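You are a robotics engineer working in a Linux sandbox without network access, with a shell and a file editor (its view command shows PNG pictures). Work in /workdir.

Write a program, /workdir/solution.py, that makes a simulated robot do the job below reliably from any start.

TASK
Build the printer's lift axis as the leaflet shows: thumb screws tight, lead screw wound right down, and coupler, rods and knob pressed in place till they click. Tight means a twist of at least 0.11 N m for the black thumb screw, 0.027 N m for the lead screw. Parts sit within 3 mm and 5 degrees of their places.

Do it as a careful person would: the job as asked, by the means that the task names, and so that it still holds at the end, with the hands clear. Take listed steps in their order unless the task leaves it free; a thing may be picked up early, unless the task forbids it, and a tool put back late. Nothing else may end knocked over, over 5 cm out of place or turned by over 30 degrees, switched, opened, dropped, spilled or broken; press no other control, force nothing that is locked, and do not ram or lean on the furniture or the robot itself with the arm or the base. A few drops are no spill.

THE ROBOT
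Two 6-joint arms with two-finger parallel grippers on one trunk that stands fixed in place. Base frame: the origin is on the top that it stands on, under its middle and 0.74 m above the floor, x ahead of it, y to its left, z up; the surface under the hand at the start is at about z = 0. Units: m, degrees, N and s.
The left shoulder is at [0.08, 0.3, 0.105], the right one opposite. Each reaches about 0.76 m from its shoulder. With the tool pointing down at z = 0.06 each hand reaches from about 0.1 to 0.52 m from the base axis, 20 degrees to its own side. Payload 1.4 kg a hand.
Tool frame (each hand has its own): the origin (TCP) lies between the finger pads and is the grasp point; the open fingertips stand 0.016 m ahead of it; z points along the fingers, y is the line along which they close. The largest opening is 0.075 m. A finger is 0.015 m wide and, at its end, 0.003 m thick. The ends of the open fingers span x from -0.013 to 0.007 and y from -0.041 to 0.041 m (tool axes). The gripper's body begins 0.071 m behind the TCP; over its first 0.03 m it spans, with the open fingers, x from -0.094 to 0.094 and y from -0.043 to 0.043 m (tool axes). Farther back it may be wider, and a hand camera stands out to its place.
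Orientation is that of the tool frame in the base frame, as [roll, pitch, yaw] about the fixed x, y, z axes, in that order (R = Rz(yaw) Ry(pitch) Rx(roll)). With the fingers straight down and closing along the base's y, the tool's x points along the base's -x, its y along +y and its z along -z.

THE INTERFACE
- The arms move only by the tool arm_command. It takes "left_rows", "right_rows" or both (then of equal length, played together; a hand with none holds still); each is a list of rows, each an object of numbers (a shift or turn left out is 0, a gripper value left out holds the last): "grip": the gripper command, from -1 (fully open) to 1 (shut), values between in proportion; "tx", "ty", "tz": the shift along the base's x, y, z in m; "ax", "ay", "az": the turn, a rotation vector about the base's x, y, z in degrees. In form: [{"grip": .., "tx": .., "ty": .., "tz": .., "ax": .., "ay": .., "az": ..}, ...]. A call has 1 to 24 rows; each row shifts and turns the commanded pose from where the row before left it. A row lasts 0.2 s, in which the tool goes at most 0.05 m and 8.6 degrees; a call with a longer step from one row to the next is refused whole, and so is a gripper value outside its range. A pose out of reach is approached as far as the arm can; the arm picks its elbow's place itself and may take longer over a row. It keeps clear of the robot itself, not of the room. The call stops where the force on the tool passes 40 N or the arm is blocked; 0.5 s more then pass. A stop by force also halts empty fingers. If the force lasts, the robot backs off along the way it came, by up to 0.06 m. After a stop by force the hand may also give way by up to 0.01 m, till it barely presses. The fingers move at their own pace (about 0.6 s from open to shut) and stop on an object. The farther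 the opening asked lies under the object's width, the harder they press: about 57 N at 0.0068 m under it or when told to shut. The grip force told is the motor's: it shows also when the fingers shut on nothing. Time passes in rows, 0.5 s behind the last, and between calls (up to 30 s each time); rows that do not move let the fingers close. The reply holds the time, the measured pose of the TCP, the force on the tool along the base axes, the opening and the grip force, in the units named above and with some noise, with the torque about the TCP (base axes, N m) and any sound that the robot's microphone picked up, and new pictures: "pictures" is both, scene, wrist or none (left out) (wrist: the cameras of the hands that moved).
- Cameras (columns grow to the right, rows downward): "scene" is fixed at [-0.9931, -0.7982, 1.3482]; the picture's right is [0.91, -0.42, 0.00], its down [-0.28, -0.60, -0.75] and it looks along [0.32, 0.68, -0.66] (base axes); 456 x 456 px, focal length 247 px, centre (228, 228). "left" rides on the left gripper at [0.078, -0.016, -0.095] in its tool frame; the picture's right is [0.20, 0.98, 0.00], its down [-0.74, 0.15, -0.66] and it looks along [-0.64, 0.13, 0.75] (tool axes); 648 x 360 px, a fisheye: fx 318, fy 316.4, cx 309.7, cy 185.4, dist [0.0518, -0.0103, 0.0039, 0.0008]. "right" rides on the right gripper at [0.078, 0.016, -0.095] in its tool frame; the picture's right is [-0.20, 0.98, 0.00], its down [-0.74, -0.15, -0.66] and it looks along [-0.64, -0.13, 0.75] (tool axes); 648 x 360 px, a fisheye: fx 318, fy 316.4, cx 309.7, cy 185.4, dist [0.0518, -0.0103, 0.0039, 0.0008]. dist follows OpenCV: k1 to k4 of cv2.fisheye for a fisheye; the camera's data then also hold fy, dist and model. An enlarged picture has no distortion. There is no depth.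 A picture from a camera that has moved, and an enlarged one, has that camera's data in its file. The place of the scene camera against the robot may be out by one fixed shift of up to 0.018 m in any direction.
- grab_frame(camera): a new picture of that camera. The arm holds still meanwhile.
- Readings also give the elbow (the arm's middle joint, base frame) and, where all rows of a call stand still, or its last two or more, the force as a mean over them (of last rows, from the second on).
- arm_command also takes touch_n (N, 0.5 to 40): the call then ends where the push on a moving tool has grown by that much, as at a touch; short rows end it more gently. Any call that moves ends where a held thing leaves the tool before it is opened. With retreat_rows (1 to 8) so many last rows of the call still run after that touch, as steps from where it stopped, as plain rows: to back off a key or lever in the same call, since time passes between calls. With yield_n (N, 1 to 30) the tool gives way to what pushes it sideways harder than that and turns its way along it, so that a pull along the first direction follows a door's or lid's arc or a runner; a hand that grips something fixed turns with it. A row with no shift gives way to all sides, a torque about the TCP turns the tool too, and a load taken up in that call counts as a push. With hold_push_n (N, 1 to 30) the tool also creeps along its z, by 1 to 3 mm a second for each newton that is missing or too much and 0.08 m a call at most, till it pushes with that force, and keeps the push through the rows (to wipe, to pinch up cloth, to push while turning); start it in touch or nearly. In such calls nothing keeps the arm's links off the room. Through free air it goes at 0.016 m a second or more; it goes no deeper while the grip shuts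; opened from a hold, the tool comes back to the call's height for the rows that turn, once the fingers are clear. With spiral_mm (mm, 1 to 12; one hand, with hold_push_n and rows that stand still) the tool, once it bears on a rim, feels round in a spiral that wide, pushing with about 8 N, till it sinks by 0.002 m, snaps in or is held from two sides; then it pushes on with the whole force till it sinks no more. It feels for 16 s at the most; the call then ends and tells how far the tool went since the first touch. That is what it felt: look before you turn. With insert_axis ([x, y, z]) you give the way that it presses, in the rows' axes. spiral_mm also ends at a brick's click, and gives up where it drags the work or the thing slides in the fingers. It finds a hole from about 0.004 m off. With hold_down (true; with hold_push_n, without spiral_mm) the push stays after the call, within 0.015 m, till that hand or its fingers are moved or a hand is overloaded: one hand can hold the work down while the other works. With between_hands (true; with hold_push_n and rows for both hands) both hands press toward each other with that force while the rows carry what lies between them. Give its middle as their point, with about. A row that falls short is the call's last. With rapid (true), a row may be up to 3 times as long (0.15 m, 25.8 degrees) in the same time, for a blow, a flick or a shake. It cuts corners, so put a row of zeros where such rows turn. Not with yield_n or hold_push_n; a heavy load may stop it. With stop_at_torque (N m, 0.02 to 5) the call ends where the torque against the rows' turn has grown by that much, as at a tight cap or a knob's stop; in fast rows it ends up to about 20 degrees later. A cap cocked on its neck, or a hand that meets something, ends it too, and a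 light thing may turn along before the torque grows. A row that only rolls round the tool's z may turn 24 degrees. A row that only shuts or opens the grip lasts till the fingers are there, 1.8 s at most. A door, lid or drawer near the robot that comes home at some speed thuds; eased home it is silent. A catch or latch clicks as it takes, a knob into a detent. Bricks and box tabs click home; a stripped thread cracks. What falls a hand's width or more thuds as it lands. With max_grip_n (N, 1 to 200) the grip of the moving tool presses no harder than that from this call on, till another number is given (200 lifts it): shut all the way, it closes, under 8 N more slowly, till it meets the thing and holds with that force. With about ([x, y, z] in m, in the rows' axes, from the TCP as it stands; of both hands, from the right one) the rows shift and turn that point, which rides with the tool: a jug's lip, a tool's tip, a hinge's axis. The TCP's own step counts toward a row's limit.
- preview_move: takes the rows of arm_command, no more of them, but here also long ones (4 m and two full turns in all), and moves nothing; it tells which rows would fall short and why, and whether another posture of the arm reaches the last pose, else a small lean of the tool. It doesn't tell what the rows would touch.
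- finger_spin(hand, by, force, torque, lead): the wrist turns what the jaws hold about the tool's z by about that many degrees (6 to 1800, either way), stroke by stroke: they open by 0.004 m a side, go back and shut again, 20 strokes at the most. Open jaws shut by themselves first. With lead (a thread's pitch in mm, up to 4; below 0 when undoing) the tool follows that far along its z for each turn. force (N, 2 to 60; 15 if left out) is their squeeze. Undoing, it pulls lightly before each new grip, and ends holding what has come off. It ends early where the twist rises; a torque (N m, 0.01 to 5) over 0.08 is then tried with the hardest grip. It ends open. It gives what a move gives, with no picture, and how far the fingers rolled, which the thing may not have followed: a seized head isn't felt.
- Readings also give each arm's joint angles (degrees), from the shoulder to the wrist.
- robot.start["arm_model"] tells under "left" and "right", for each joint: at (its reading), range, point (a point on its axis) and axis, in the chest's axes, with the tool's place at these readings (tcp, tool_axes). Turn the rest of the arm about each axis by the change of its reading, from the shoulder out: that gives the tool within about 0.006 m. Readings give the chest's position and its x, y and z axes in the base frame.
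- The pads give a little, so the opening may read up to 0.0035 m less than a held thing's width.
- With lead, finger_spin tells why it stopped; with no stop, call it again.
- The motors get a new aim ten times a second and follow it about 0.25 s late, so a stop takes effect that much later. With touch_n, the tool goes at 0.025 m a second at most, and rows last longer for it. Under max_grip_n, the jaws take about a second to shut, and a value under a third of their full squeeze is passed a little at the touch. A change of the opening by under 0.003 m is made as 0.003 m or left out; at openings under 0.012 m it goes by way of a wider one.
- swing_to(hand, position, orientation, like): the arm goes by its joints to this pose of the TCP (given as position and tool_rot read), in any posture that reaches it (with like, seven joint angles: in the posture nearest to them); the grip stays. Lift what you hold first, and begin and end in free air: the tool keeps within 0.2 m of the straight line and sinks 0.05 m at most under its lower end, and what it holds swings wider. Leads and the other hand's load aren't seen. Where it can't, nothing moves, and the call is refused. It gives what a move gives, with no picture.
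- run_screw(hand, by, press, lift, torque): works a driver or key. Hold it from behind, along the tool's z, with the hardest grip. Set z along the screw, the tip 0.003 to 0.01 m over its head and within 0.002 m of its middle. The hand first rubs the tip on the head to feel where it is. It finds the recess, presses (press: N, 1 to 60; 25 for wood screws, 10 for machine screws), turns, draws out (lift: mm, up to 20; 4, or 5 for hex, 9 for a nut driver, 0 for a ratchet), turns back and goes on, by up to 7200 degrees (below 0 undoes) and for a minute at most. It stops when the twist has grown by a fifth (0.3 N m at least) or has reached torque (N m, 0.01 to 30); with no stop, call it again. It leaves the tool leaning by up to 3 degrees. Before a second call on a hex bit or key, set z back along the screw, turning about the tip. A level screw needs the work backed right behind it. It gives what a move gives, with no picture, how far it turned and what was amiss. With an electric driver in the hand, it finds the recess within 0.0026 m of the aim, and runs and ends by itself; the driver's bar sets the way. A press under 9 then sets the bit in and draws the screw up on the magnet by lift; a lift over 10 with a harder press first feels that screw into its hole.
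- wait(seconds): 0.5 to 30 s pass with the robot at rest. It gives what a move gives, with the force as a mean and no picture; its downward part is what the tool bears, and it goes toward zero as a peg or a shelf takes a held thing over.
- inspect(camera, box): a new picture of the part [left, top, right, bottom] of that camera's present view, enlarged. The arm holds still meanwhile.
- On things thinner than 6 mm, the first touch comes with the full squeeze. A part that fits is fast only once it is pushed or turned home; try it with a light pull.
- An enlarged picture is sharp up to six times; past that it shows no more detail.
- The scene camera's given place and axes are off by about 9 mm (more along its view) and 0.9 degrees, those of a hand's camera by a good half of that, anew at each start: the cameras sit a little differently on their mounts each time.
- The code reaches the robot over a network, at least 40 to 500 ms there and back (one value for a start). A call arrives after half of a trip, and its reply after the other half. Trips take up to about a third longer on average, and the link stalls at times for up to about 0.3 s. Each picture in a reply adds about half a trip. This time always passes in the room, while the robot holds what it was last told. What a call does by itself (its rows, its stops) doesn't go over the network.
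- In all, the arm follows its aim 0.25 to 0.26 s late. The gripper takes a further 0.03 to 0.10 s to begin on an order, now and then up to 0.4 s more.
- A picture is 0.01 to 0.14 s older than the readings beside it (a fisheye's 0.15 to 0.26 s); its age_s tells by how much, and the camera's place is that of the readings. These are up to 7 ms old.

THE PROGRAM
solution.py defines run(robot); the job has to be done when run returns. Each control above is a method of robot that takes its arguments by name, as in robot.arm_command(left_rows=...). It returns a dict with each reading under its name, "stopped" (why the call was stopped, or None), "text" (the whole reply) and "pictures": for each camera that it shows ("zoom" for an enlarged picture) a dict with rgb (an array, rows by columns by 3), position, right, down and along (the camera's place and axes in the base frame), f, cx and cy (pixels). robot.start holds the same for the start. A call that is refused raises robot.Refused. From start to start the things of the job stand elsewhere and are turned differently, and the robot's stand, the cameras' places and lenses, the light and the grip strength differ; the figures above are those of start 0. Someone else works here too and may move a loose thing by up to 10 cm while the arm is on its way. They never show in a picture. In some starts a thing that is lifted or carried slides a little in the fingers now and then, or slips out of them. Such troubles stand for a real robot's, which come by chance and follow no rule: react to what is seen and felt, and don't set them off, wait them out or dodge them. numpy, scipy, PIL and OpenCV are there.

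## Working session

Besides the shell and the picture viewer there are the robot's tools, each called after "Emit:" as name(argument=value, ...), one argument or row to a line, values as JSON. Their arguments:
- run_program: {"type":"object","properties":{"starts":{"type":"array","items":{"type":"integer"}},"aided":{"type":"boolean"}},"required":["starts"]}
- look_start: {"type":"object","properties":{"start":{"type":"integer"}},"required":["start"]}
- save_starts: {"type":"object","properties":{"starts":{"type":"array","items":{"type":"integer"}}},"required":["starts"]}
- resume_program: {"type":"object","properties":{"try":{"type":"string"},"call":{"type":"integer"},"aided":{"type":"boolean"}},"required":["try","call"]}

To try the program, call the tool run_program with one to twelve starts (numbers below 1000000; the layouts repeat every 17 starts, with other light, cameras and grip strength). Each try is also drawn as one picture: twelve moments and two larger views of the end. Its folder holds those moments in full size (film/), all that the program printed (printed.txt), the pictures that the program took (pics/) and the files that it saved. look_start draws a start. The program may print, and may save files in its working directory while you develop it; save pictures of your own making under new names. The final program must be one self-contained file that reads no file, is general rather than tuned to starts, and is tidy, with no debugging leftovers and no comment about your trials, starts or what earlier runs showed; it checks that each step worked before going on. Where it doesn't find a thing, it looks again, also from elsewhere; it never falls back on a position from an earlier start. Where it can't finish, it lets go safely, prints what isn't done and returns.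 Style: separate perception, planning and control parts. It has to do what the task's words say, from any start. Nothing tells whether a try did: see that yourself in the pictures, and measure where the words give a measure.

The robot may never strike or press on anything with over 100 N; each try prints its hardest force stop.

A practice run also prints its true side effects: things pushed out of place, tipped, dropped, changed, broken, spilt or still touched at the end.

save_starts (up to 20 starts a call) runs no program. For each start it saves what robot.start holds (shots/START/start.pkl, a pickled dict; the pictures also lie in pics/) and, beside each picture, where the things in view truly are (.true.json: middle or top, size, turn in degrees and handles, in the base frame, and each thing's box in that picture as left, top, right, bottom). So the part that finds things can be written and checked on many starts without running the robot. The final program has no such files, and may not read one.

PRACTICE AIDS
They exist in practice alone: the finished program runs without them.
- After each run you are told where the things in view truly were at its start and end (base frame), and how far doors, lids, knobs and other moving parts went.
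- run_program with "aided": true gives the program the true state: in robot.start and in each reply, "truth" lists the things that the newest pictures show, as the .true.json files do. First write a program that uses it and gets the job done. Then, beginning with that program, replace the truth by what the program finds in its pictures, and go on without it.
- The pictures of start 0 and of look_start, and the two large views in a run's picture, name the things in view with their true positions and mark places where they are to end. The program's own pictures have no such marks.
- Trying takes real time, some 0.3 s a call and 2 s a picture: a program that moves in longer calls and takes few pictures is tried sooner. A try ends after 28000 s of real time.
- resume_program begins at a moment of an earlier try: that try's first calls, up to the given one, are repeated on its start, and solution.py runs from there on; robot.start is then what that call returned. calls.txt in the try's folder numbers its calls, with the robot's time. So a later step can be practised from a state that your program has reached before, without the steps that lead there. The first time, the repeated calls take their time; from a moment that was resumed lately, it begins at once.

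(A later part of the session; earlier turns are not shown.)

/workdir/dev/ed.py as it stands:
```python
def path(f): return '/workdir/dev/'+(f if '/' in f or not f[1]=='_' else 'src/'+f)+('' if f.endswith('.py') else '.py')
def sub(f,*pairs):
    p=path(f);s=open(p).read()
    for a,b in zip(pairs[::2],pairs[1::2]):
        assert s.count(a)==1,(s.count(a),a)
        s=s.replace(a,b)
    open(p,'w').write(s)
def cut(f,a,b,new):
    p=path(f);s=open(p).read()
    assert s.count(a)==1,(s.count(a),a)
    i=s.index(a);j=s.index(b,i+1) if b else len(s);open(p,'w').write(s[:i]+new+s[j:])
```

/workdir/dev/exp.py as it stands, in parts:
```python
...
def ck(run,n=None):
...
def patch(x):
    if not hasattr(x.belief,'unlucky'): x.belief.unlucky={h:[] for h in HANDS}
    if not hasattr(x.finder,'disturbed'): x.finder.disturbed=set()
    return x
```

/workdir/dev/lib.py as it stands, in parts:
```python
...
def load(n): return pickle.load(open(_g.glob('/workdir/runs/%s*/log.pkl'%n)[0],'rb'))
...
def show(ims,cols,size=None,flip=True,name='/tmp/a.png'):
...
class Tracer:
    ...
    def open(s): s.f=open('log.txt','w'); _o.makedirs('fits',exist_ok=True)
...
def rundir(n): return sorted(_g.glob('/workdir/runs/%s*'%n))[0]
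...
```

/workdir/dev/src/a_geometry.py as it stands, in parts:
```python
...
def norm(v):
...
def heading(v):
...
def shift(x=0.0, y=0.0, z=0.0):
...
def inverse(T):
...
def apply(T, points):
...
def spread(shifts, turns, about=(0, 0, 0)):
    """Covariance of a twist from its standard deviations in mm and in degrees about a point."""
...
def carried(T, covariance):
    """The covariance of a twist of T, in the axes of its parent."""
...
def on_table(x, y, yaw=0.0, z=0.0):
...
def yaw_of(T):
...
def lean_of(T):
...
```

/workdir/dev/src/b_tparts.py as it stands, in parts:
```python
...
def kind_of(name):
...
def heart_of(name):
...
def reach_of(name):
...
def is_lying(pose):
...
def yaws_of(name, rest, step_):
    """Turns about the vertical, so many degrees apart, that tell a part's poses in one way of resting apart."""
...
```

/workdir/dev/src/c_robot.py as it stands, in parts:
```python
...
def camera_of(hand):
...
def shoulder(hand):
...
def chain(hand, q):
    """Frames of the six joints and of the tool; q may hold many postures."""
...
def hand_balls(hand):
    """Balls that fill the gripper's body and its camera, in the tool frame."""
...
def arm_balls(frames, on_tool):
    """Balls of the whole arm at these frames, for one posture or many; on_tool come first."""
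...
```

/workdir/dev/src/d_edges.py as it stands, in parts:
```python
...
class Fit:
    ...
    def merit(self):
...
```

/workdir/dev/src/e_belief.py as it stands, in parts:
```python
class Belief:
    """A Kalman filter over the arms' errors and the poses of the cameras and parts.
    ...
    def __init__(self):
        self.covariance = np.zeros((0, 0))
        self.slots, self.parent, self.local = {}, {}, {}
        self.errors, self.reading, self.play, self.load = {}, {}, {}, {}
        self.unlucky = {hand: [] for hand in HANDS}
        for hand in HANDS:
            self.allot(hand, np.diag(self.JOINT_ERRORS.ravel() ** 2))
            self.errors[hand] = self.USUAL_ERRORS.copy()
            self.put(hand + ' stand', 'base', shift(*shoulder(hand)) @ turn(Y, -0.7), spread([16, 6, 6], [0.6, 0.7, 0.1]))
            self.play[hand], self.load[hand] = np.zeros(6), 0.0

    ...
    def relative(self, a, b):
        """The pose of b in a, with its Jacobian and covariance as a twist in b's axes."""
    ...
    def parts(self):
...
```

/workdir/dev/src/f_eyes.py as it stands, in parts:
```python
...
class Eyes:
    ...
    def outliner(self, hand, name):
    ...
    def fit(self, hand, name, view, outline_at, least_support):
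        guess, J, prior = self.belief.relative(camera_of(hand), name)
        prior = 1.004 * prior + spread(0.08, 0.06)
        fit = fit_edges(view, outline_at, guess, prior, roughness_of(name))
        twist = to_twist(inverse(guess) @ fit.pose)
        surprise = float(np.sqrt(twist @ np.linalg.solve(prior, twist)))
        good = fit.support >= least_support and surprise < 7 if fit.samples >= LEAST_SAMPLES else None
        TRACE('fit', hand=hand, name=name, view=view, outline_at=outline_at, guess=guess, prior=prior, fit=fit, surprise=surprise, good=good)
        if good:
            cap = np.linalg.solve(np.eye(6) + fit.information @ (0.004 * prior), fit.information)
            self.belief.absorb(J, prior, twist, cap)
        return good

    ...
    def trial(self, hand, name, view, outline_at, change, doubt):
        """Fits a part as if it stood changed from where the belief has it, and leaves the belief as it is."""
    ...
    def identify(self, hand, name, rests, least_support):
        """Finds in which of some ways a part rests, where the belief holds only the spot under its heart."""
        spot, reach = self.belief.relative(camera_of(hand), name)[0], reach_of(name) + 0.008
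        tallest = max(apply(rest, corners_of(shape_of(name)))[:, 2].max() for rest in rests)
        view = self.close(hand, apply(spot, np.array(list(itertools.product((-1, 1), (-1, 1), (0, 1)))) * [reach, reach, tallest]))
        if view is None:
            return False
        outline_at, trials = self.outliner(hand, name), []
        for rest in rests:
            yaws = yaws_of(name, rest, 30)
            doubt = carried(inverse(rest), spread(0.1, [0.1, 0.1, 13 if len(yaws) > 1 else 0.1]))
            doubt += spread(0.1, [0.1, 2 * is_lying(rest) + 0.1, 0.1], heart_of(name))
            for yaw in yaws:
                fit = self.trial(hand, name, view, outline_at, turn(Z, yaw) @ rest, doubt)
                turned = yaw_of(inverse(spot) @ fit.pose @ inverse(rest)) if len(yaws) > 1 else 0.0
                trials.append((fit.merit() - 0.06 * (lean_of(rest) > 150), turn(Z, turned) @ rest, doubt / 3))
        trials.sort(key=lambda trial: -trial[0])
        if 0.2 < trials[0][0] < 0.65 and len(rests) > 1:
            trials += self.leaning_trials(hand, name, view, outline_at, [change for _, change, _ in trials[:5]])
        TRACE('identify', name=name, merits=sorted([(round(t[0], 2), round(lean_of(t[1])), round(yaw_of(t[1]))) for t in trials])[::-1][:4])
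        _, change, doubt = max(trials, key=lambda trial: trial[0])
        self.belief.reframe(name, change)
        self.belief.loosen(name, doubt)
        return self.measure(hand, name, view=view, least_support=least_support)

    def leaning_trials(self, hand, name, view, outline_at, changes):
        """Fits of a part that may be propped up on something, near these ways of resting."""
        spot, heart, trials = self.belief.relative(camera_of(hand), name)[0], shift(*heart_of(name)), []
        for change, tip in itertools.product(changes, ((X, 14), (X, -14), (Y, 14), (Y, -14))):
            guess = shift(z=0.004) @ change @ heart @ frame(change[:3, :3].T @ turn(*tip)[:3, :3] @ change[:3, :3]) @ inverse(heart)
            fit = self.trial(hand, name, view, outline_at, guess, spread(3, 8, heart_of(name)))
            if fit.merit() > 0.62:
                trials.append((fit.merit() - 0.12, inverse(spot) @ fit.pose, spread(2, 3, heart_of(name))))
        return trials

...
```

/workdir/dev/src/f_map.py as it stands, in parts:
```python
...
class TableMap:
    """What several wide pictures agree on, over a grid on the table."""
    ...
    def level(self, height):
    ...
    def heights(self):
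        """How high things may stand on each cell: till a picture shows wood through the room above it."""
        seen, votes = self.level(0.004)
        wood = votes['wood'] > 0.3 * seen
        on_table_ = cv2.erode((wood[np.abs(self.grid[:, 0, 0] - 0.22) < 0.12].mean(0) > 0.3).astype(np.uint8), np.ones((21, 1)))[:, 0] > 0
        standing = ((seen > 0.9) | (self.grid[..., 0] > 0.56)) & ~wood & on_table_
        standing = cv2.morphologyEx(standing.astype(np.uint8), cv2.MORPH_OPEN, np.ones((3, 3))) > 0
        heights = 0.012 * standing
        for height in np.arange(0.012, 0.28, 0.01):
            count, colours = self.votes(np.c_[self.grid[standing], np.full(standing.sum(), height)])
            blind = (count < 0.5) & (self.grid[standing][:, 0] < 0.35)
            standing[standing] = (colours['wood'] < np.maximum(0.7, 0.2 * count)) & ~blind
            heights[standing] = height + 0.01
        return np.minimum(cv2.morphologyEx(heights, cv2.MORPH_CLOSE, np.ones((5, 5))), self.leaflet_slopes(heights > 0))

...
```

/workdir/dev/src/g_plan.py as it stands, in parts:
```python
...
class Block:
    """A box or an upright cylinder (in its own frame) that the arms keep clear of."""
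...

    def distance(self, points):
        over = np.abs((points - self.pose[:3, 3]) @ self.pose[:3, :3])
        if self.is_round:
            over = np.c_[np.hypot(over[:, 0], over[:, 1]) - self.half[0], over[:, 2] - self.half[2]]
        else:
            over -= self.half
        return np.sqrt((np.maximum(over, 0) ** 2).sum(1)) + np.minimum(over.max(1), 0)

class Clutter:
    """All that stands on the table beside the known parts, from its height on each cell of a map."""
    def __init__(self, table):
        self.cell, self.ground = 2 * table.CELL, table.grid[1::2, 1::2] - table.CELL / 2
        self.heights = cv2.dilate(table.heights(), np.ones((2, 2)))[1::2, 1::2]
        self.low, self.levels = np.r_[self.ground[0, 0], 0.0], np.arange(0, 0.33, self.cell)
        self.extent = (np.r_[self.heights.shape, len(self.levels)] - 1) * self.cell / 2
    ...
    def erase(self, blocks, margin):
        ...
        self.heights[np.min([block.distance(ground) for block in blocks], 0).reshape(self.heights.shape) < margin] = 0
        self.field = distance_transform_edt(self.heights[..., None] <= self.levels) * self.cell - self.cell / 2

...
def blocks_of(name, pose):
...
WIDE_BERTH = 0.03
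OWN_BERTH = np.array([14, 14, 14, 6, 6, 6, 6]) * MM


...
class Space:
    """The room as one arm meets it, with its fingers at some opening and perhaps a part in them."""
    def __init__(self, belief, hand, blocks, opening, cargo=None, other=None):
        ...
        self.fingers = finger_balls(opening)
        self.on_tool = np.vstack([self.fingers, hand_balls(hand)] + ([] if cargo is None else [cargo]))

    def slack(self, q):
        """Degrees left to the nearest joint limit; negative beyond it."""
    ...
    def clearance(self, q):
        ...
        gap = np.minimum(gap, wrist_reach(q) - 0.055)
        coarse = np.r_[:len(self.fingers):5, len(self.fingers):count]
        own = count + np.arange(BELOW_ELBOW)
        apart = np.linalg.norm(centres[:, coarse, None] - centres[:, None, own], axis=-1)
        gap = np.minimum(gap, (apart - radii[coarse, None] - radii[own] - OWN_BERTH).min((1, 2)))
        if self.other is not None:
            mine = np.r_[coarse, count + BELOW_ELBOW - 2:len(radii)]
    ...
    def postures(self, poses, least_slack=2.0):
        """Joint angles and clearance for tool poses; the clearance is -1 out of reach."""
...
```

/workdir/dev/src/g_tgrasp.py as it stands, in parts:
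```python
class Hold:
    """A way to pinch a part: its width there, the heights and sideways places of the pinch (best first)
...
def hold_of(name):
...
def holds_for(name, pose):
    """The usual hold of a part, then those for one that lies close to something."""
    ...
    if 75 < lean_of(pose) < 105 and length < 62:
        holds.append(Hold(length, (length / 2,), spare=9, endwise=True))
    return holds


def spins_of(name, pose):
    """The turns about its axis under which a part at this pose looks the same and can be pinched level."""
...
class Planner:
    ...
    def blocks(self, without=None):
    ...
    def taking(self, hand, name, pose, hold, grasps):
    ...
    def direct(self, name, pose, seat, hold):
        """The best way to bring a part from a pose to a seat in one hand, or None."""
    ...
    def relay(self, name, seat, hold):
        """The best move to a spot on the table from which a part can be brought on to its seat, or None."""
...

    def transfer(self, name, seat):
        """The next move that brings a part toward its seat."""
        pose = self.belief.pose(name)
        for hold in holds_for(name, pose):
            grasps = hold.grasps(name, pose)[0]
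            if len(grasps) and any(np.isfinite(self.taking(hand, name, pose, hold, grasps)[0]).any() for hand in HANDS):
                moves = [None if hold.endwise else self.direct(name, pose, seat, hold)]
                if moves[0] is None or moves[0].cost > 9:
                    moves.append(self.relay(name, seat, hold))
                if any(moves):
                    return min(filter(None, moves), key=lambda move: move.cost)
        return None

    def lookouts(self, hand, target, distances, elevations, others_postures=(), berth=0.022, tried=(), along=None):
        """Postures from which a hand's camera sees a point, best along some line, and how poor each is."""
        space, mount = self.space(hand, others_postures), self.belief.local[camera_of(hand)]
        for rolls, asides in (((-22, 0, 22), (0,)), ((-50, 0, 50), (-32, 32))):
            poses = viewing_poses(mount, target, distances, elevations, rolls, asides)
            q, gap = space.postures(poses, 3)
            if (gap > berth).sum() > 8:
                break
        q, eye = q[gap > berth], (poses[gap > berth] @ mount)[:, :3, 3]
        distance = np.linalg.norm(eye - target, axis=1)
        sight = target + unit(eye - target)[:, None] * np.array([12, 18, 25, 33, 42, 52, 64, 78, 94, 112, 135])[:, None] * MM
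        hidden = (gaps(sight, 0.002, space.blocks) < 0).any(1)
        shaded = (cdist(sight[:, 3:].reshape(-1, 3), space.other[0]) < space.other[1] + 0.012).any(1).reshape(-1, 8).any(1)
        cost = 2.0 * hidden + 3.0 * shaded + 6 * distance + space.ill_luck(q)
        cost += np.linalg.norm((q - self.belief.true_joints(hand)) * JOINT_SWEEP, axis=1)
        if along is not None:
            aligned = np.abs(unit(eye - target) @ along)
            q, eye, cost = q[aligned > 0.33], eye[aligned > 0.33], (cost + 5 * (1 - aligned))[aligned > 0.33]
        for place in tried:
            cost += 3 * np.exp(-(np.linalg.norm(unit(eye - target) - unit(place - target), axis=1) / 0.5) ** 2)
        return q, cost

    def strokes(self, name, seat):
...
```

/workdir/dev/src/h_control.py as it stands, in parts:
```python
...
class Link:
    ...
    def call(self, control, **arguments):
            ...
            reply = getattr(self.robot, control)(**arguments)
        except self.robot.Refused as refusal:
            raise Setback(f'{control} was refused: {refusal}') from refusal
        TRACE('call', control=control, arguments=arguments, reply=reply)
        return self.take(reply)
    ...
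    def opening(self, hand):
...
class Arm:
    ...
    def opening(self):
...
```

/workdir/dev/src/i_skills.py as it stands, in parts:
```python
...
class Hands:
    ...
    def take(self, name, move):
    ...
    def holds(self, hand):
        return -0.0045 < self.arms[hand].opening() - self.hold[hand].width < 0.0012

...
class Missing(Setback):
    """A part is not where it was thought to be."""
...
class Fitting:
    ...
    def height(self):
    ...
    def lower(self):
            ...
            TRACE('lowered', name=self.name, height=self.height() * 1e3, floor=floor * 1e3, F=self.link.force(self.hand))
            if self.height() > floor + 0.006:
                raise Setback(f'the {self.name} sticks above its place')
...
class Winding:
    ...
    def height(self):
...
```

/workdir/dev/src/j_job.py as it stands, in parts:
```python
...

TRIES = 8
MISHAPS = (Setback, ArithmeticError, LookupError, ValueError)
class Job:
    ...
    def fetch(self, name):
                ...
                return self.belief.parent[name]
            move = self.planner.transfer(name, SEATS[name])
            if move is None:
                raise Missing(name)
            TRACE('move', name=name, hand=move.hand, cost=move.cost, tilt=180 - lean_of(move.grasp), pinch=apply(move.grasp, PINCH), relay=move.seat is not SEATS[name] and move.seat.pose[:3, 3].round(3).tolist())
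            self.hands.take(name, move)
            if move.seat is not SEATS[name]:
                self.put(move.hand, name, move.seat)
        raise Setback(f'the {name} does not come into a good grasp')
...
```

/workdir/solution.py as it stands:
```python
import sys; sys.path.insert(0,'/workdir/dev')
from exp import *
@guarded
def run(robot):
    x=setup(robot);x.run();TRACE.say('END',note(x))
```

View /tmp/a.png

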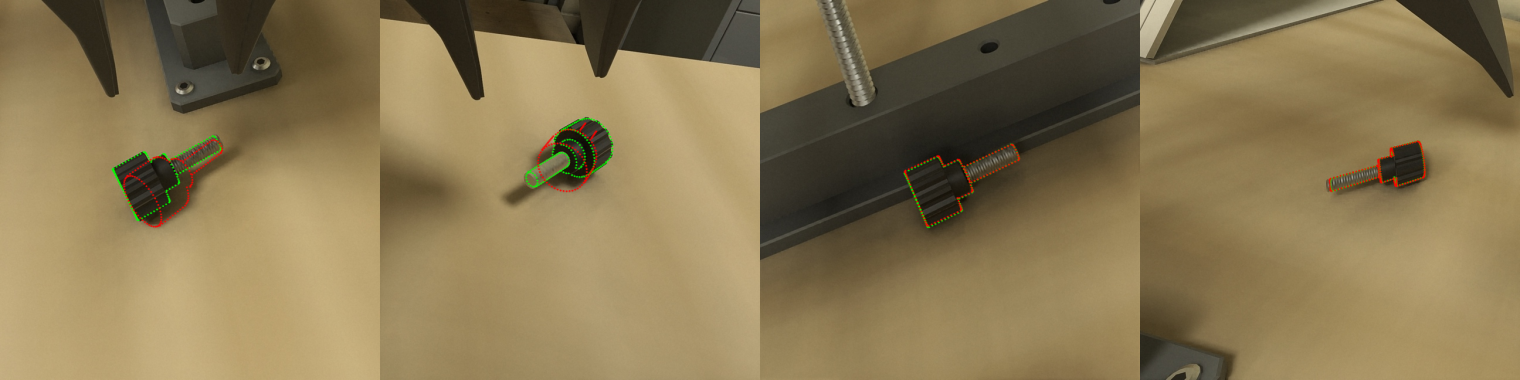

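```bash
cd /workdir/dev; cat > e1.py <<'E'
from ed import *
# --- identify with restarts
cut('f_eyes',"        outline_at, trials = self.outliner(hand, name), []\n        for rest in rests:","        if 0.2 < trials[0][0] < 0.65 and len(rests) > 1:",
'''        outline_at = self.outliner(hand, name)
        trials = self.resting_trials(hand, name, view, outline_at, rests, [(0, 0)])
        if 0.2 < trials[0][0] < 0.85 and reach < 0.04:
            trials += self.resting_trials(hand, name, view, outline_at, rests, np.array([(9, 0), (-9, 0), (0, 9), (0, -9)]) * MM)
            trials.sort(key=lambda trial: -trial[0])
''')
sub('f_eyes','''    def leaning_trials(self''','''    def resting_trials(self, hand, name, view, outline_at, rests, offsets):
        """Fits of a part in these ways of resting, begun so far from its spot: merit, pose and doubt, best first."""
        spot, trials = self.belief.relative(camera_of(hand), name)[0], []
        for rest, offset in itertools.product(rests, offsets):
            yaws = yaws_of(name, rest, 30)
            doubt = carried(inverse(rest), spread(0.1, [0.1, 0.1, 13 if len(yaws) > 1 else 0.1]))
            doubt += spread(0.1, [0.1, 2 * is_lying(rest) + 0.1, 0.1], heart_of(name))
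            for yaw in yaws:
                fit = self.trial(hand, name, view, outline_at, on_table(*offset, yaw) @ rest, doubt)
                found = inverse(spot) @ fit.pose
                place = apply(found, heart_of(name))[:2] * any(offset)
                turned = yaw_of(found @ inverse(rest)) if len(yaws) > 1 else 0.0
                trials.append((fit.merit() - 0.06 * (lean_of(rest) > 150), on_table(*place, turned) @ rest, doubt / 3))
        return sorted(trials, key=lambda trial: -trial[0])

    def leaning_trials(self''',
'''        good = fit.support >= least_support and''','''        if kind_of(name) == 'screw' and self.belief.parent[name] == 'base':
            least_support = max(least_support, 0.66)
        good = fit.support >= least_support and''')
# --- table extent
sub('f_map','''        on_table_ = cv2.erode((wood[np.abs(self.grid[:, 0, 0] - 0.22) < 0.12].mean(0) > 0.3).astype(np.uint8), np.ones((21, 1)))[:, 0] > 0
        standing = ((seen > 0.9) | (self.grid[..., 0] > 0.56)) & ~wood & on_table_
''','''        first, last = self.grid[0, wood[np.abs(self.grid[:, 0, 0] - 0.22) < 0.12].mean(0) > 0.3, 1][[0, -1]]
        within = (first + 0.025 < self.grid[..., 1]) & (self.grid[..., 1] < last - 0.025)
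        standing = ((seen > 0.9) | (self.grid[..., 0] > 0.56)) & ~wood & within
''')
# --- carve
sub('g_plan','''    def distance(self, points):
        return map_coordinates(self.field''','''    def carve(self, point, radius):
        """Takes a ball out of the clutter."""
        cells = np.moveaxis(np.indices(self.field.shape), 0, -1) * self.cell + self.low
        self.field = np.maximum(self.field, radius - np.linalg.norm(cells - point, axis=-1))

    def distance(self, points):
        return map_coordinates(self.field''',
'''OWN_BERTH = np.array([14, 14, 14, 6, 6, 6, 6]) * MM
''','''FOOTING = Block(np.eye(4), (0.040, 0.113, 0.081))
BRACKET = Block(shift(0.0134, 0, 0.0326), (0.0284, 0.014, 0.0185))


def guard_gap(hand, q, balls):
    """How far balls on the tool stay outside the room that the robot's own guard keeps free, at these readings."""
    frames = chain(hand, q)
    centres = arm_balls(frames, balls)[0][:, :len(balls)]
    at_shoulder = (centres - shoulder(hand)).reshape(-1, 3)
    slope = np.abs(at_shoulder) @ [0, 0.539, 0.842] - 0.101
    on_bracket = ((centres - frames[:, 0, None, :3, 3]) @ frames[:, 0, :3, :3]).reshape(-1, 3)
    gap = np.min([np.maximum(FOOTING.distance(at_shoulder), slope), BRACKET.distance(on_bracket) - 0.026,
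                  np.linalg.norm(centres[..., :2], axis=-1).ravel() - 0.05], 0)
    return (gap.reshape(len(q), -1) - balls[:, 3]).min(1)
''',
'''        gap = np.minimum(gap, (apart - radii[coarse, None] - radii[own] - OWN_BERTH).min((1, 2)))
''','''        gap = np.minimum(gap, (apart - radii[coarse, None] - radii[own]).min((1, 2)) - 0.006)
        close = np.flatnonzero(np.minimum(*(np.linalg.norm(centres[:, 0, :2] - axis, axis=1) for axis in (0, shoulder(self.hand)[:2]))) < 0.26)
        if len(close):
            guarded = guard_gap(self.hand, q[close] - self.belief.errors[self.hand][0], self.on_tool[coarse[coarse < self.bare]])
            gap[close] = np.minimum(gap[close], guarded - self.belief.shyness)
''',
'''        self.on_tool = np.vstack([self.fingers, hand_balls(hand)] + ([] if cargo is None else [cargo]))
''','''        self.on_tool = np.vstack([self.fingers, hand_balls(hand)] + ([] if cargo is None else [cargo]))
        self.bare = len(self.fingers) + len(hand_balls(hand))
''',
"        coarse = np.r_[:len(self.fingers):5, len(self.fingers):count]","        coarse = np.r_[:6, 8:len(self.fingers) - 4:3, len(self.fingers) - 4:count]")
sub('e_belief',"        self.unlucky = {hand: [] for hand in HANDS}\n","        self.unlucky, self.shyness = {hand: [] for hand in HANDS}, 0.0\n")
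sub('h_control','''        except self.robot.Refused as refusal:
''','''        except self.robot.Refused as refusal:
            self.belief.shyness += 0.005 * ('body' in str(refusal))
''')
sub('./exp',"    if not hasattr(x.finder,'disturbed')","    if not hasattr(x.belief,'shyness'): x.belief.shyness=0.0\n    if not hasattr(x.finder,'disturbed')")
# --- lower / tries
sub('i_skills',"            if self.height() > floor + 0.006:","            if self.height() > max(floor, self.seat.rest + self.seat.fall) + 0.006:",
"        return -0.0045 < self.arms[hand].opening() - self.hold[hand].width < 0.0012","        width = self.hold[hand].width\n        return -min(0.0045, 0.6 * width) < self.arms[hand].opening() - width < 0.0012")
sub('j_job',"TRIES = 8","TRIES = 14")
# --- holds, transfer
sub('g_tgrasp','''        holds.append(Hold(length, (length / 2,), spare=9, endwise=True))
    return holds''','''        holds.append(Hold(length, (length / 2,), spare=9, endwise=True))
        holds += [Hold(4.8, (9, 6), spare=9)] * (kind_of(name) == 'screw')
    return holds''')
cut('g_tgrasp','''    def transfer(self, name, seat):''','''    def lookouts(''','''    def transfer(self, name, seat):
        """The next move that brings a part toward its seat, or None. Clutter mapped right at the part may be the part itself."""
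        pose = self.belief.pose(name)
        for radius in (0.0, 0.016, 0.024, 0.034):
            if radius:
                self.clutter[0].carve(apply(pose, heart_of(name)), radius)
            for hold in self.open_holds(name):
                moves = [self.direct(name, pose, seat, hold) if hold.width == hold_of(name).width else None]
                if moves[0] is None or moves[0].cost > 9:
                    moves.append(self.relay(name, seat, hold))
                if any(moves):
                    return min(filter(None, moves), key=lambda move: move.cost)
        return None

    def open_holds(self, name):
        """The holds by which some hand can take a part from where it lies."""
        pose = self.belief.pose(name)
        for hold in holds_for(name, pose):
            grasps = hold.grasps(name, pose)[0]
            if len(grasps) and any(np.isfinite(self.taking(hand, name, pose, hold, grasps)[0]).any() for hand in HANDS):
                yield hold

    def clearing(self, name):
        """A loose part that lies close to another and a move that sets it aside, or None."""
        heart = apply(self.belief.pose(name), heart_of(name))[None]
        loose = [other for other in SEATS if other != name and self.belief.parent.get(other) == 'base']
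        away = {other: min(block.distance(heart)[0] for block in blocks_of(other, self.belief.pose(other))) for other in loose}
        for other in sorted(loose, key=away.get):
            for hold in self.open_holds(other) if away[other] < reach_of(name) + 0.02 else ():
                move = self.relay(other, SEATS[other], hold)
                if move:
                    return other, move
        return None

''')
sub('j_job','''            move = self.planner.transfer(name, SEATS[name])
            if move is None:
                raise Missing(name)
            TRACE('move', name=name,''','''            move = self.planner.transfer(name, SEATS[name])
            part, move = (name, move) if move else self.planner.clearing(name) or (name, None)
            if move is None:
                raise Missing(name)
            TRACE('move', name=part,''','''            self.hands.take(name, move)
            if move.seat is not SEATS[name]:
                self.put(move.hand, name, move.seat)''','''            self.hands.take(part, move)
            if move.seat is not SEATS[name]:
                self.put(move.hand, part, move.seat)''')
E
python3 e1.py; ls ../runs/036_start6/*.ck ../runs/037_start*/; W=220 ./lg 036_start6 "STEP fit the screw 2" | head -40; cat ../runs/037_start25/solution.py; cat ../runs/037_start25/printed.txt | tail -20
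```

```text
../runs/036_start6/0000.ck
../runs/036_start6/0119.ck
../runs/036_start6/0157.ck
../runs/036_start6/0196.ck
../runs/036_start6/0257.ck

../runs/037_start23/:
calls.txt
film
film.png
log.txt
pics
printed.txt
solution.py

../runs/037_start25/:
calls.txt
film
film.png
log.txt
pics
printed.txt
solution.py

../runs/037_start30/:
calls.txt
film
film.png
log.txt
pics
printed.txt
solution.py

../runs/037_start42/:
calls.txt
film
film.png
log.txt
pics
printed.txt
solution.py
[257 374] STEP fit the screw 2 cpu 32 rss 482 foot [0.184, -0.09] -54 | strap [0, 0, 0]/0 | screw 1 [0, 0, 5]/0
[257 374] MISHAP Missing the screw 2 is not where it was ['fit', 'fetch']
[264 388] MISHAP Missing the screw 2 is not where it was ['fit', 'fetch']
[268 391] MISHAP Missing the screw 2 is not where it was ['fit', 'fetch']
[272 395] MISHAP Missing the screw 2 is not where it was ['fit', 'fetch']
[276 398] MISHAP Missing the screw 2 is not where it was ['fit', 'fetch']
[280 402] MISHAP Missing the screw 2 is not where it was ['fit', 'fetch']
[284 405] MISHAP Missing the screw 2 is not where it was ['fit', 'fetch']
[288 410] MISHAP Missing the screw 2 is not where it was ['fit', 'fetch']
[293 417] END foot [0.184, -0.09] -54 | strap [0, 0, 0]/0 | screw 1 [0, 0, 5]/0
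def run(robot):
    out=open('log.txt','w')
    def say(r): print(round(r['clock']) if 'clock' in r else '',[(t['centre'],t['yaw'],t['tilt']) for t in r.get('truth',[]) if t['name']=='black thumb screw'],file=out,flush=True)
    say(robot.start)
    robot.arm_command(right_rows=[{'tz':0.02}]*2+[{'tz':0.03,'tx':-0.02,'ay':-7}]*4+[{'tx':-0.03}]*3)
    for k in range(12):
        robot.wait(seconds=30)
        if k%2:
            say(robot.grab_frame(camera='scene'));say(robot.grab_frame(camera='right'))
```

```bash
cd /workdir/dev; cat ../runs/037_start25/log.txt | tail -3; cat ../runs/037_start30/log.txt | tail -2; cat > t1.py <<'E'
from exp import *
x=ck('036_start6','0257');b=x.belief
d=pickle.load(open(rundir('036_start6')+'/log.pkl','rb'))
b0=Belief.__new__(Belief);b0.__dict__.update(d['b'])
C=x.planner.clutter[0]=Clutter(TableMap(b0,d['shots'],known=b0.parts()))
n='screw 2';print(apply(b.pose(n),heart_of(n)),lean_of(b.pose(n)),heading(b.pose(n)[:3,2]))
f0=C.field.copy();t=time.time();m=x.planner.transfer(n,SEATS[n]);print(time.time()-t,np.abs(C.field-f0).max())
if m: print(m.hand,m.cost,m.hold.width,m.hold.spare,180-lean_of(m.grasp),apply(m.grasp,PINCH),m.seat is SEATS[n]);G=b.pose(n)@m.spin@m.grasp;print(G.round(3))
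im=cv2.applyColorMap(np.clip(C.heights*2000,0,255).astype(np.uint8),cv2.COLORMAP_JET)
for p in b.parts():
    i,j=((apply(b.pose(p),heart_of(p))[:2]-C.low[:2])/C.cell).round().astype(int);im[i,j]=255
cv2.imwrite('/tmp/a.png',cv2.resize(im[::-1,::-1],None,fx=4,fy=4,interpolation=0))
E
python3 t1.py
```

```text
 []
 []
 []
 [([0.249, -0.292, 0.008], 158.0, 90), ([0.481, -0.367, 0.009], -179.0, 90)]
 [([0.249, -0.292, 0.008], 158.0, 90), ([0.481, -0.367, 0.009], -179.0, 90)]
[ 0.6001 -0.1395  0.0081] 90.01279619473664 63.13156120433633
0.26077890396118164 0.034168765819003
```

View /tmp/a.png

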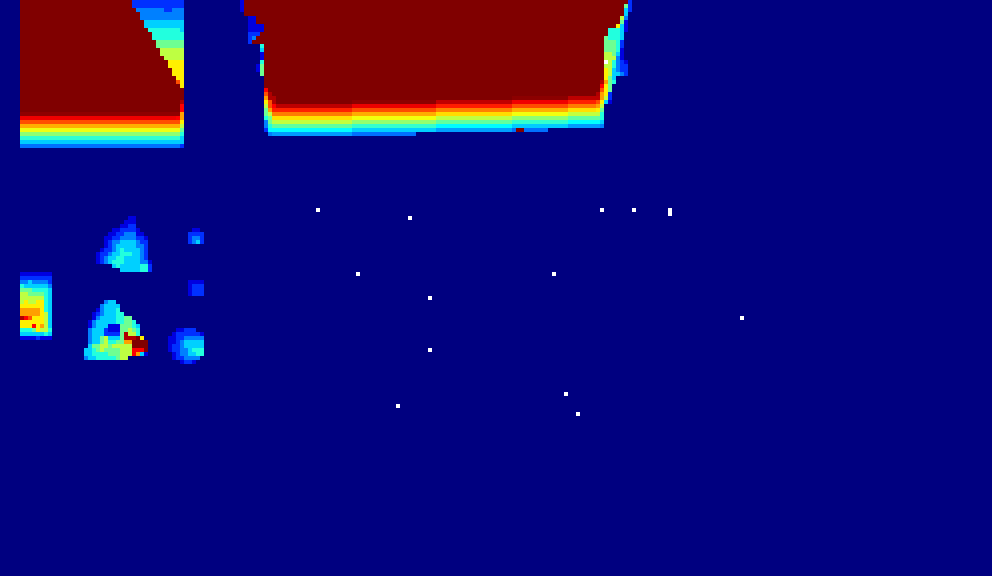

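```bash
cd /workdir/dev; grep "fit#.*screw 2" ../runs/036_start6/log.txt | cut -c1-120; ls ../runs/036_start6/pics | tail -30 | head -0; python3 - <<'E'
import json,glob
for f in sorted(glob.glob('/workdir/shots/6/pics/*.true.json'))[:3]:
    d=json.load(open(f));d=d if isinstance(d,list) else d.get('things',d)
    print([(t['name'],t['centre'],t['size'],t['yaw']) for t in d if 'leaf' in t['name'] or 'thumb' in t['name']])
E
n=$(grep "fit#.*screw 2" ../runs/036_start6/log.txt | sed 's/.*fit#\([0-9]*\).*/\1/' | sed -n '1p;2p;4p;$p' | tr '\n' ' '); python3 fv.py -n 036_start6 4 380 $n
```

```text
[111 179] fit#37 right screw 2 sup 0.16 n 102 surprise 2.0 BAD [-0.3 -0.2  1.   0.7 -0.9  0. ]
[117 188] fit#39 right screw 2 sup 0.00 n 153 surprise 0.4 BAD [-0.5  1.4 -1.7  1.2  0.  -0.3]
[119 188] fit#40 right screw 2 sup 1.00 n 162 surprise 1.9  [ 1.1 -0.3 -9.6 -0.  -0.   0.1]
[264 388] fit#72 right screw 2 sup 0.96 n 162 surprise 1.3  [ 0.1  1.6 -1.8 -0.   0.   0. ]
[268 391] fit#73 right screw 2 sup 0.97 n 161 surprise 0.7  [-0.2 -0.5  0.6  0.1  0.1 -0. ]
[272 395] fit#74 right screw 2 sup 0.96 n 162 surprise 0.4  [ 0.   0.4  0.5  0.2 -0.1  0. ]
[276 398] fit#75 right screw 2 sup 0.98 n 161 surprise 0.6  [-0.  -0.5 -0.7 -0.3  0.  -0. ]
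[280 402] fit#76 right screw 2 sup 0.98 n 162 surprise 0.3  [-0.1 -0.3 -0.1  0.1  0.  -0. ]
[284 405] fit#77 right screw 2 sup 1.00 n 165 surprise 0.6  [-0.1  0.5  0.  -0.2 -0.1 -0. ]
[288 410] fit#78 right screw 2 sup 0.99 n 162 surprise 0.9  [-0.3 -1.  -0.3  0.2  0.1 -0. ]
[('black thumb screw', [0.517, -0.298, 0.009], [0.017, 0.017, 0.032], 153.0), ('black thumb screw', [0.424, -0.344, 0.009], [0.017, 0.017, 0.032], 10.0)]
[('black thumb screw', [0.517, -0.298, 0.009], [0.017, 0.017, 0.032], 153.0), ('black thumb screw', [0.424, -0.344, 0.009], [0.017, 0.017, 0.032], 10.0)]
[('black thumb screw', [0.517, -0.298, 0.009], [0.017, 0.017, 0.032], 153.0), ('black thumb screw', [0.424, -0.344, 0.009], [0.017, 0.017, 0.032], 10.0)]
```

View /tmp/a.png

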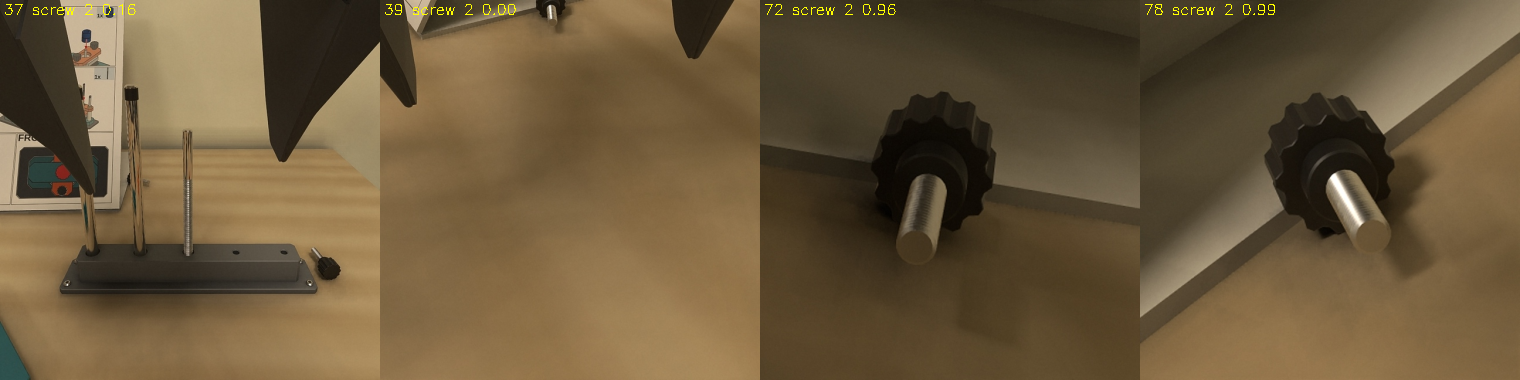

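```bash
cd /workdir/dev; python3 - <<'E'
import json,glob
for s in (6,8,0,3):
  u=[]
  for f in sorted(glob.glob('/workdir/shots/%d/pics/*.true.json'%s)):
    d=json.load(open(f));d=d if isinstance(d,list) else d.get('things',d)
    u+=[(t['centre'],t['size'],t['yaw'],t.get('tilt')) for t in d if 'leaf' in t['name']]
  print(s,u)
E
grep -v "\[\]" ../runs/037_start25/log.txt | tail -2;grep -v "\[\]" ../runs/037_start42/log.txt | tail -2; ls ../runs/037_start25/pics | tail -4; ls ../runs/036_start6/pics | wc -l; cat > t1.py <<'E'
from exp import *
d=pickle.load(open(rundir('036_start6')+'/log.pkl','rb'))
show([s.view.rgb for s in d['shots'][:8]],3,None)
E
python3 t1.py
```

```text
6 []
8 []
0 [([0.489, 0.155, 0.133], [0.42, 0.193, 0.265], -96.0, 0), ([0.489, 0.155, 0.133], [0.42, 0.193, 0.265], -96.0, 0), ([0.489, 0.155, 0.133], [0.42, 0.193, 0.265], -96.0, 0)]
3 []
0 [([0.484, -0.254, 0.009], -49.0, 90), ([0.492, -0.278, 0.009], -42.0, 90)]
 [([0.548, -0.197, 0.009], -50.0, 90), ([0.55, -0.215, 0.009], -42.0, 90)]
 [([0.569, -0.174, 0.008], -50.0, 90)]
 [([0.569, -0.174, 0.008], -50.0, 90)]
036_scene.json
036_scene.png
037_right.json
037_right.png
192
```

View /tmp/a.png

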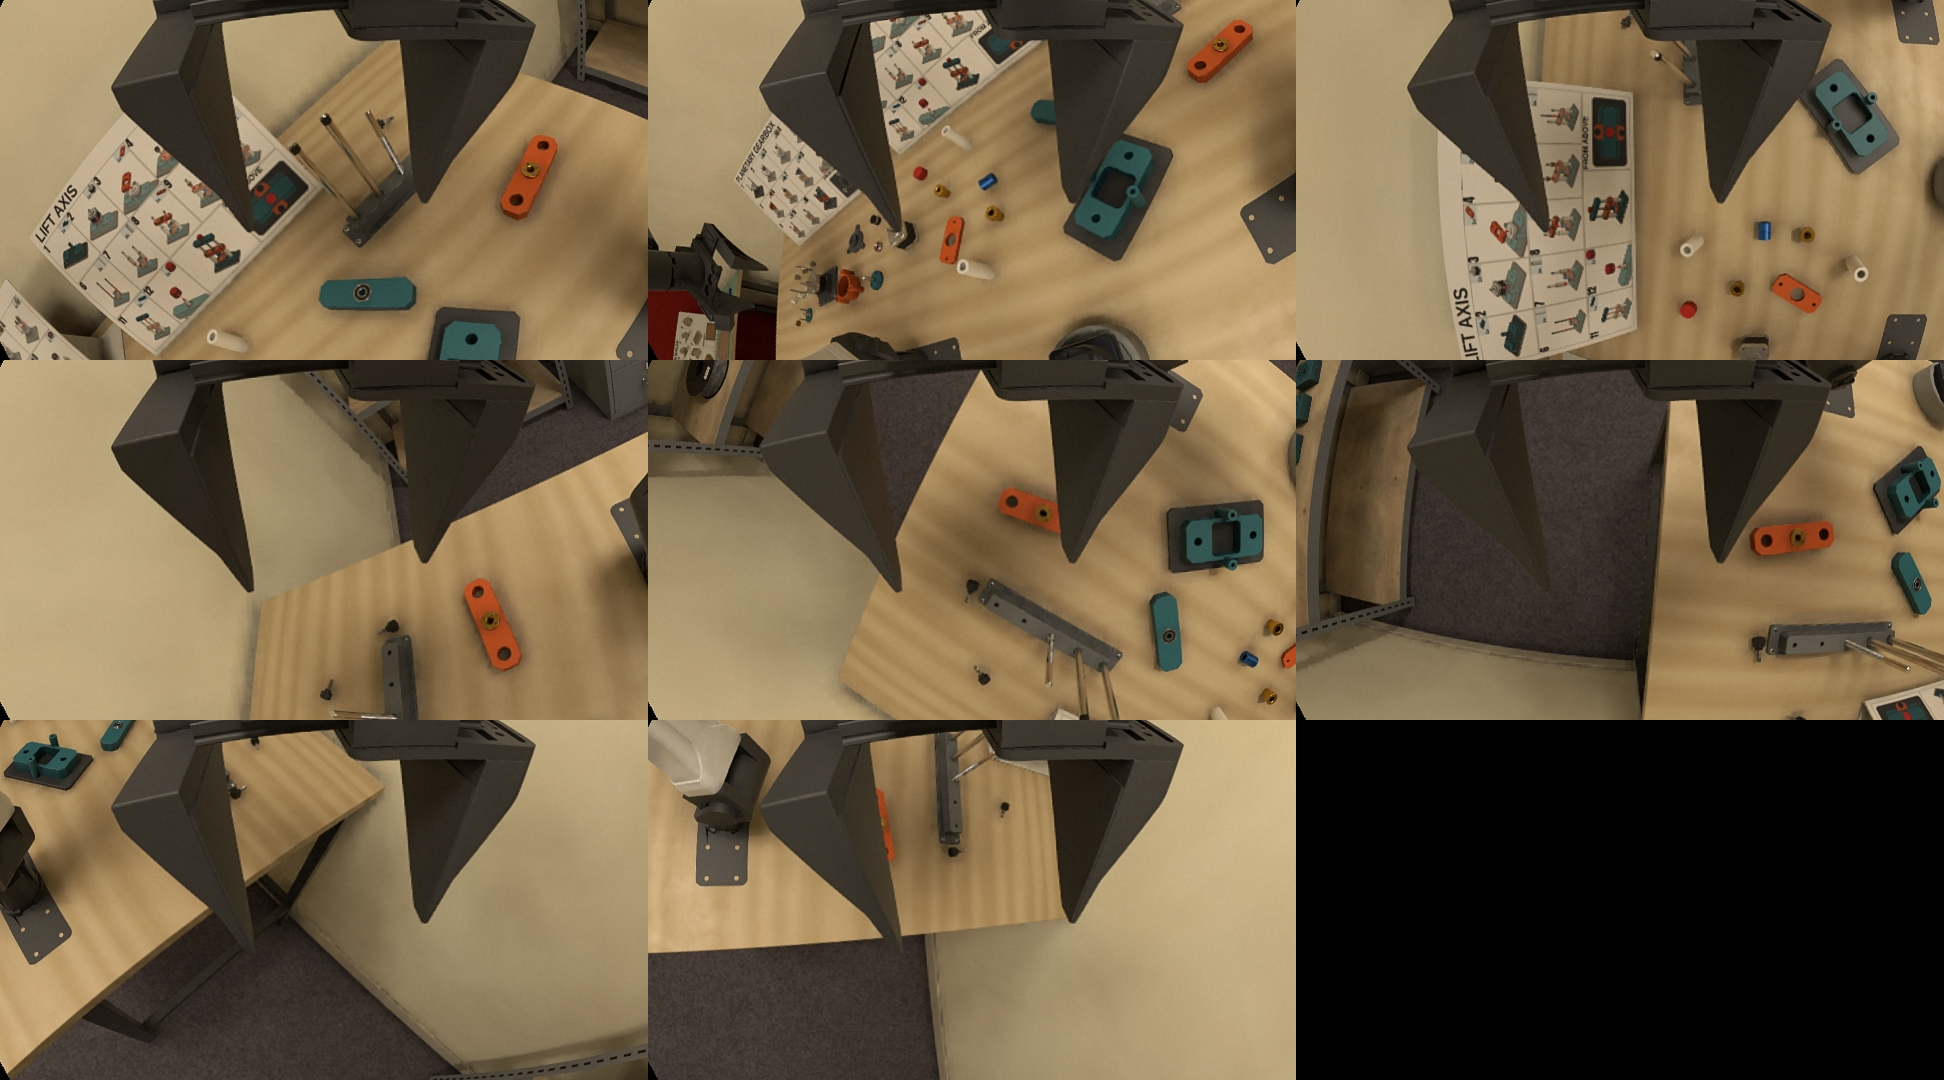

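```bash
cd /workdir/dev; python3 - <<'E'
import cv2,numpy as np,glob
a=cv2.imread('/workdir/runs/037_start25/pics/036_scene.png');b=cv2.imread('/workdir/runs/037_start25/pics/037_right.png')
a=cv2.resize(a[130:260,200:360],None,fx=5,fy=5,interpolation=cv2.INTER_CUBIC)
fs=sorted(glob.glob('/workdir/runs/036_start6/pics/*right.png'))
c=cv2.imread(fs[-1])[::-1,::-1];print(fs[-3:])
out=np.zeros((720,1450,3),np.uint8);out[:650,:800]=a;out[:360,800:1448]=b[::-1,::-1];out[360:,800:1448]=c
cv2.imwrite('/tmp/a.png',out)
E
```

```text
['/workdir/runs/036_start6/pics/036_right.png', '/workdir/runs/036_start6/pics/124_right.png', '/workdir/runs/036_start6/pics/143_right.png']
```

View /tmp/a.png

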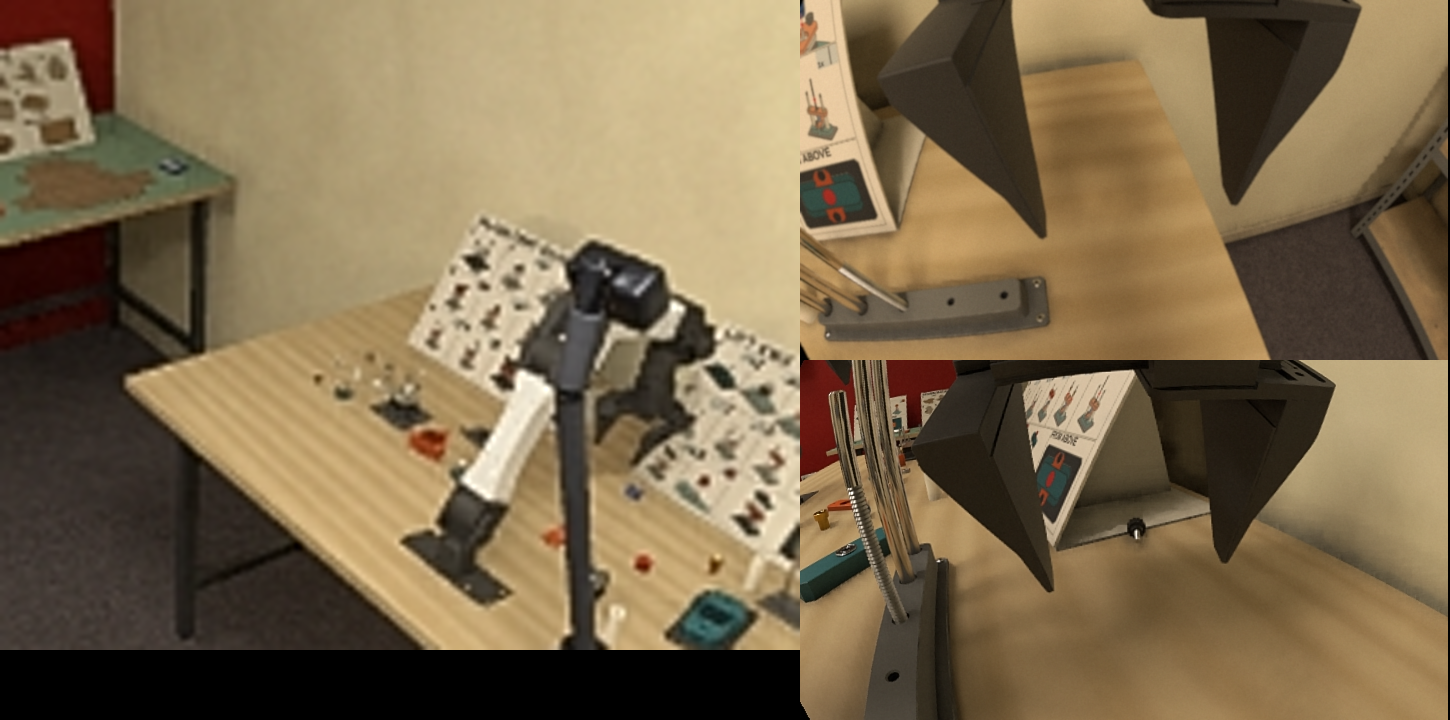

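```bash
cd /workdir/dev; cat > e1.py <<'E'
from ed import *
cut('f_map',"        return np.minimum(cv2.morphologyEx(heights, cv2.MORPH_CLOSE","LOOKS = ",'''        limits, hollows = self.leaflet_slopes(heights > 0)
        return np.minimum(cv2.morphologyEx(heights, cv2.MORPH_CLOSE, np.ones((5, 5))), limits), hollows

    def leaflet_slopes(self, covered):
        """The greatest height on each cell that the leaflets have, which lean back from their front edges,
        and the height up to which they are hollow at their open sides."""
        seen, votes = self.level(0.004)
        limits, hollows = np.full(covered.shape, np.inf), np.zeros(covered.shape)
        paper = cv2.morphologyEx(covered.astype(np.uint8), cv2.MORPH_OPEN, np.ones((31, 31)))
        count, labels = cv2.connectedComponents(paper)
        for label in range(1, count):
            sheet = labels == label
            if votes['white'][sheet].sum() > 0.4 * seen[sheet].sum():
                sheet = covered & (cv2.dilate(sheet.astype(np.uint8), np.ones((9, 41))) > 0)
                fronts = np.where(sheet, self.grid[..., 0], 9.0).min(0)
                behind = self.grid[..., 0] - cv2.erode(fronts, np.ones((21, 1)))[:, 0]
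                limits[sheet] = np.maximum(0.02, 0.03 + 2.4 * behind)[sheet]
                sides = sheet & (cv2.erode(sheet.astype(np.uint8), np.ones((1, 71))) == 0)
                hollows[sides] = 1.96 * behind[sides] - 0.03
        return limits, hollows


''')
sub('f_map','''        """How high things may stand on each cell: till a picture shows wood through the room above it."""''',
'''        """How high things may stand on each cell: till a picture shows wood through the room above it; and how high they are hollow."""''')
sub('g_plan',"        self.heights = cv2.dilate(table.heights(), np.ones((2, 2)))[1::2, 1::2]\n",
"        self.heights, self.hollows = (cv2.dilate(layer, np.ones((2, 2)))[1::2, 1::2] for layer in table.heights())\n",
"        self.field = distance_transform_edt(self.heights[..., None] <= self.levels) * self.cell - self.cell / 2",
"        free = (self.heights[..., None] <= self.levels) | (self.levels > 0) & (self.levels < self.hollows[..., None])\n        self.field = distance_transform_edt(free) * self.cell - self.cell / 2")
E
python3 e1.py; cat > t1.py <<'E'
from exp import *
x=ck('036_start6','0257');b=x.belief
d=pickle.load(open(rundir('036_start6')+'/log.pkl','rb'))
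b0=Belief.__new__(Belief);b0.__dict__.update(d['b'])
C=x.planner.clutter[0]=Clutter(TableMap(b0,d['shots'],known=b0.parts()))
n='screw 2';print(apply(b.pose(n),heart_of(n)),lean_of(b.pose(n)),heading(b.pose(n)[:3,2]))
f0=C.field.copy();t=time.time();m=x.planner.transfer(n,SEATS[n]);print(time.time()-t,np.abs(C.field-f0).max())
if m: print(m.hand,m.cost,m.hold.width,m.hold.spare,180-lean_of(m.grasp),apply(m.grasp,PINCH),m.seat is SEATS[n]);G=b.pose(n)@m.spin@m.grasp;print(G.round(3))
for hold in holds_for(n,b.pose(n)):
    g=hold.grasps(n,b.pose(n))[0];sp=Space(b,'right',x.planner.blocks(n),hold.width+hold.spare);P=(b.pose(n)@spins_of(n,b.pose(n))@g[:,None]).reshape(-1,4,4)
    q,gap=sp.postures(P,1.5);i=gap.argmax();print(hold.width,len(P),(gap>-1).sum(),gap[i],P[i][:3,2],P[i][:3,0],q[i].round())
    sp=Space(b,'right',x.planner.parts(n),hold.width+hold.spare);q,gap=sp.postures(P,1.5);print('  no clutter',(gap>0.0008).sum(),np.unique(P[gap>0.0008][:,:3,2].round(2),axis=0)[::3].tolist())
ims=[cv2.applyColorMap(np.clip(a*1000,0,255).astype(np.uint8),cv2.COLORMAP_JET) for a in (C.heights,C.hollows)]
cv2.imwrite('/tmp/a.png',cv2.resize(np.vstack([i[::-1,::-1][:50] for i in ims]),None,fx=4,fy=4,interpolation=0))
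E
python3 t1.py
```

```text
[ 0.6001 -0.1395  0.0081] 90.01279619473664 63.13156120433633
0.24894380569458008 0.028241735384886443
0.017 160 8 -0.0165 [ 0.2259  0.4459 -0.8661] [-0.3914 -0.7726 -0.4998] [ 12.  66.  32.  63. -23. -47.]
  no clutter 5 [[0.23, 0.45, -0.87]]
0.017 160 8 -0.0165 [ 0.2259  0.4459 -0.8661] [-0.3914 -0.7726 -0.4998] [ 12.  66.  32.  63. -23. -47.]
  no clutter 5 [[0.23, 0.45, -0.87]]
0.032 160 24 -0.021865107317187472 [ 0.6416 -0.3252 -0.6947] [-0.6197  0.3138 -0.7193] [23. 46. 74. 27. 33. 40.]
  no clutter 14 [[0.45, -0.23, -0.87], [0.63, -0.32, -0.71]]
0.0048 320 16 -0.005309288668062076 [ 0.3195  0.6306 -0.7073] [-0.3196 -0.6309 -0.7069] [  6.  48.  70.  35. -37. -47.]
  no clutter 10 [[0.23, 0.45, -0.87]]
```

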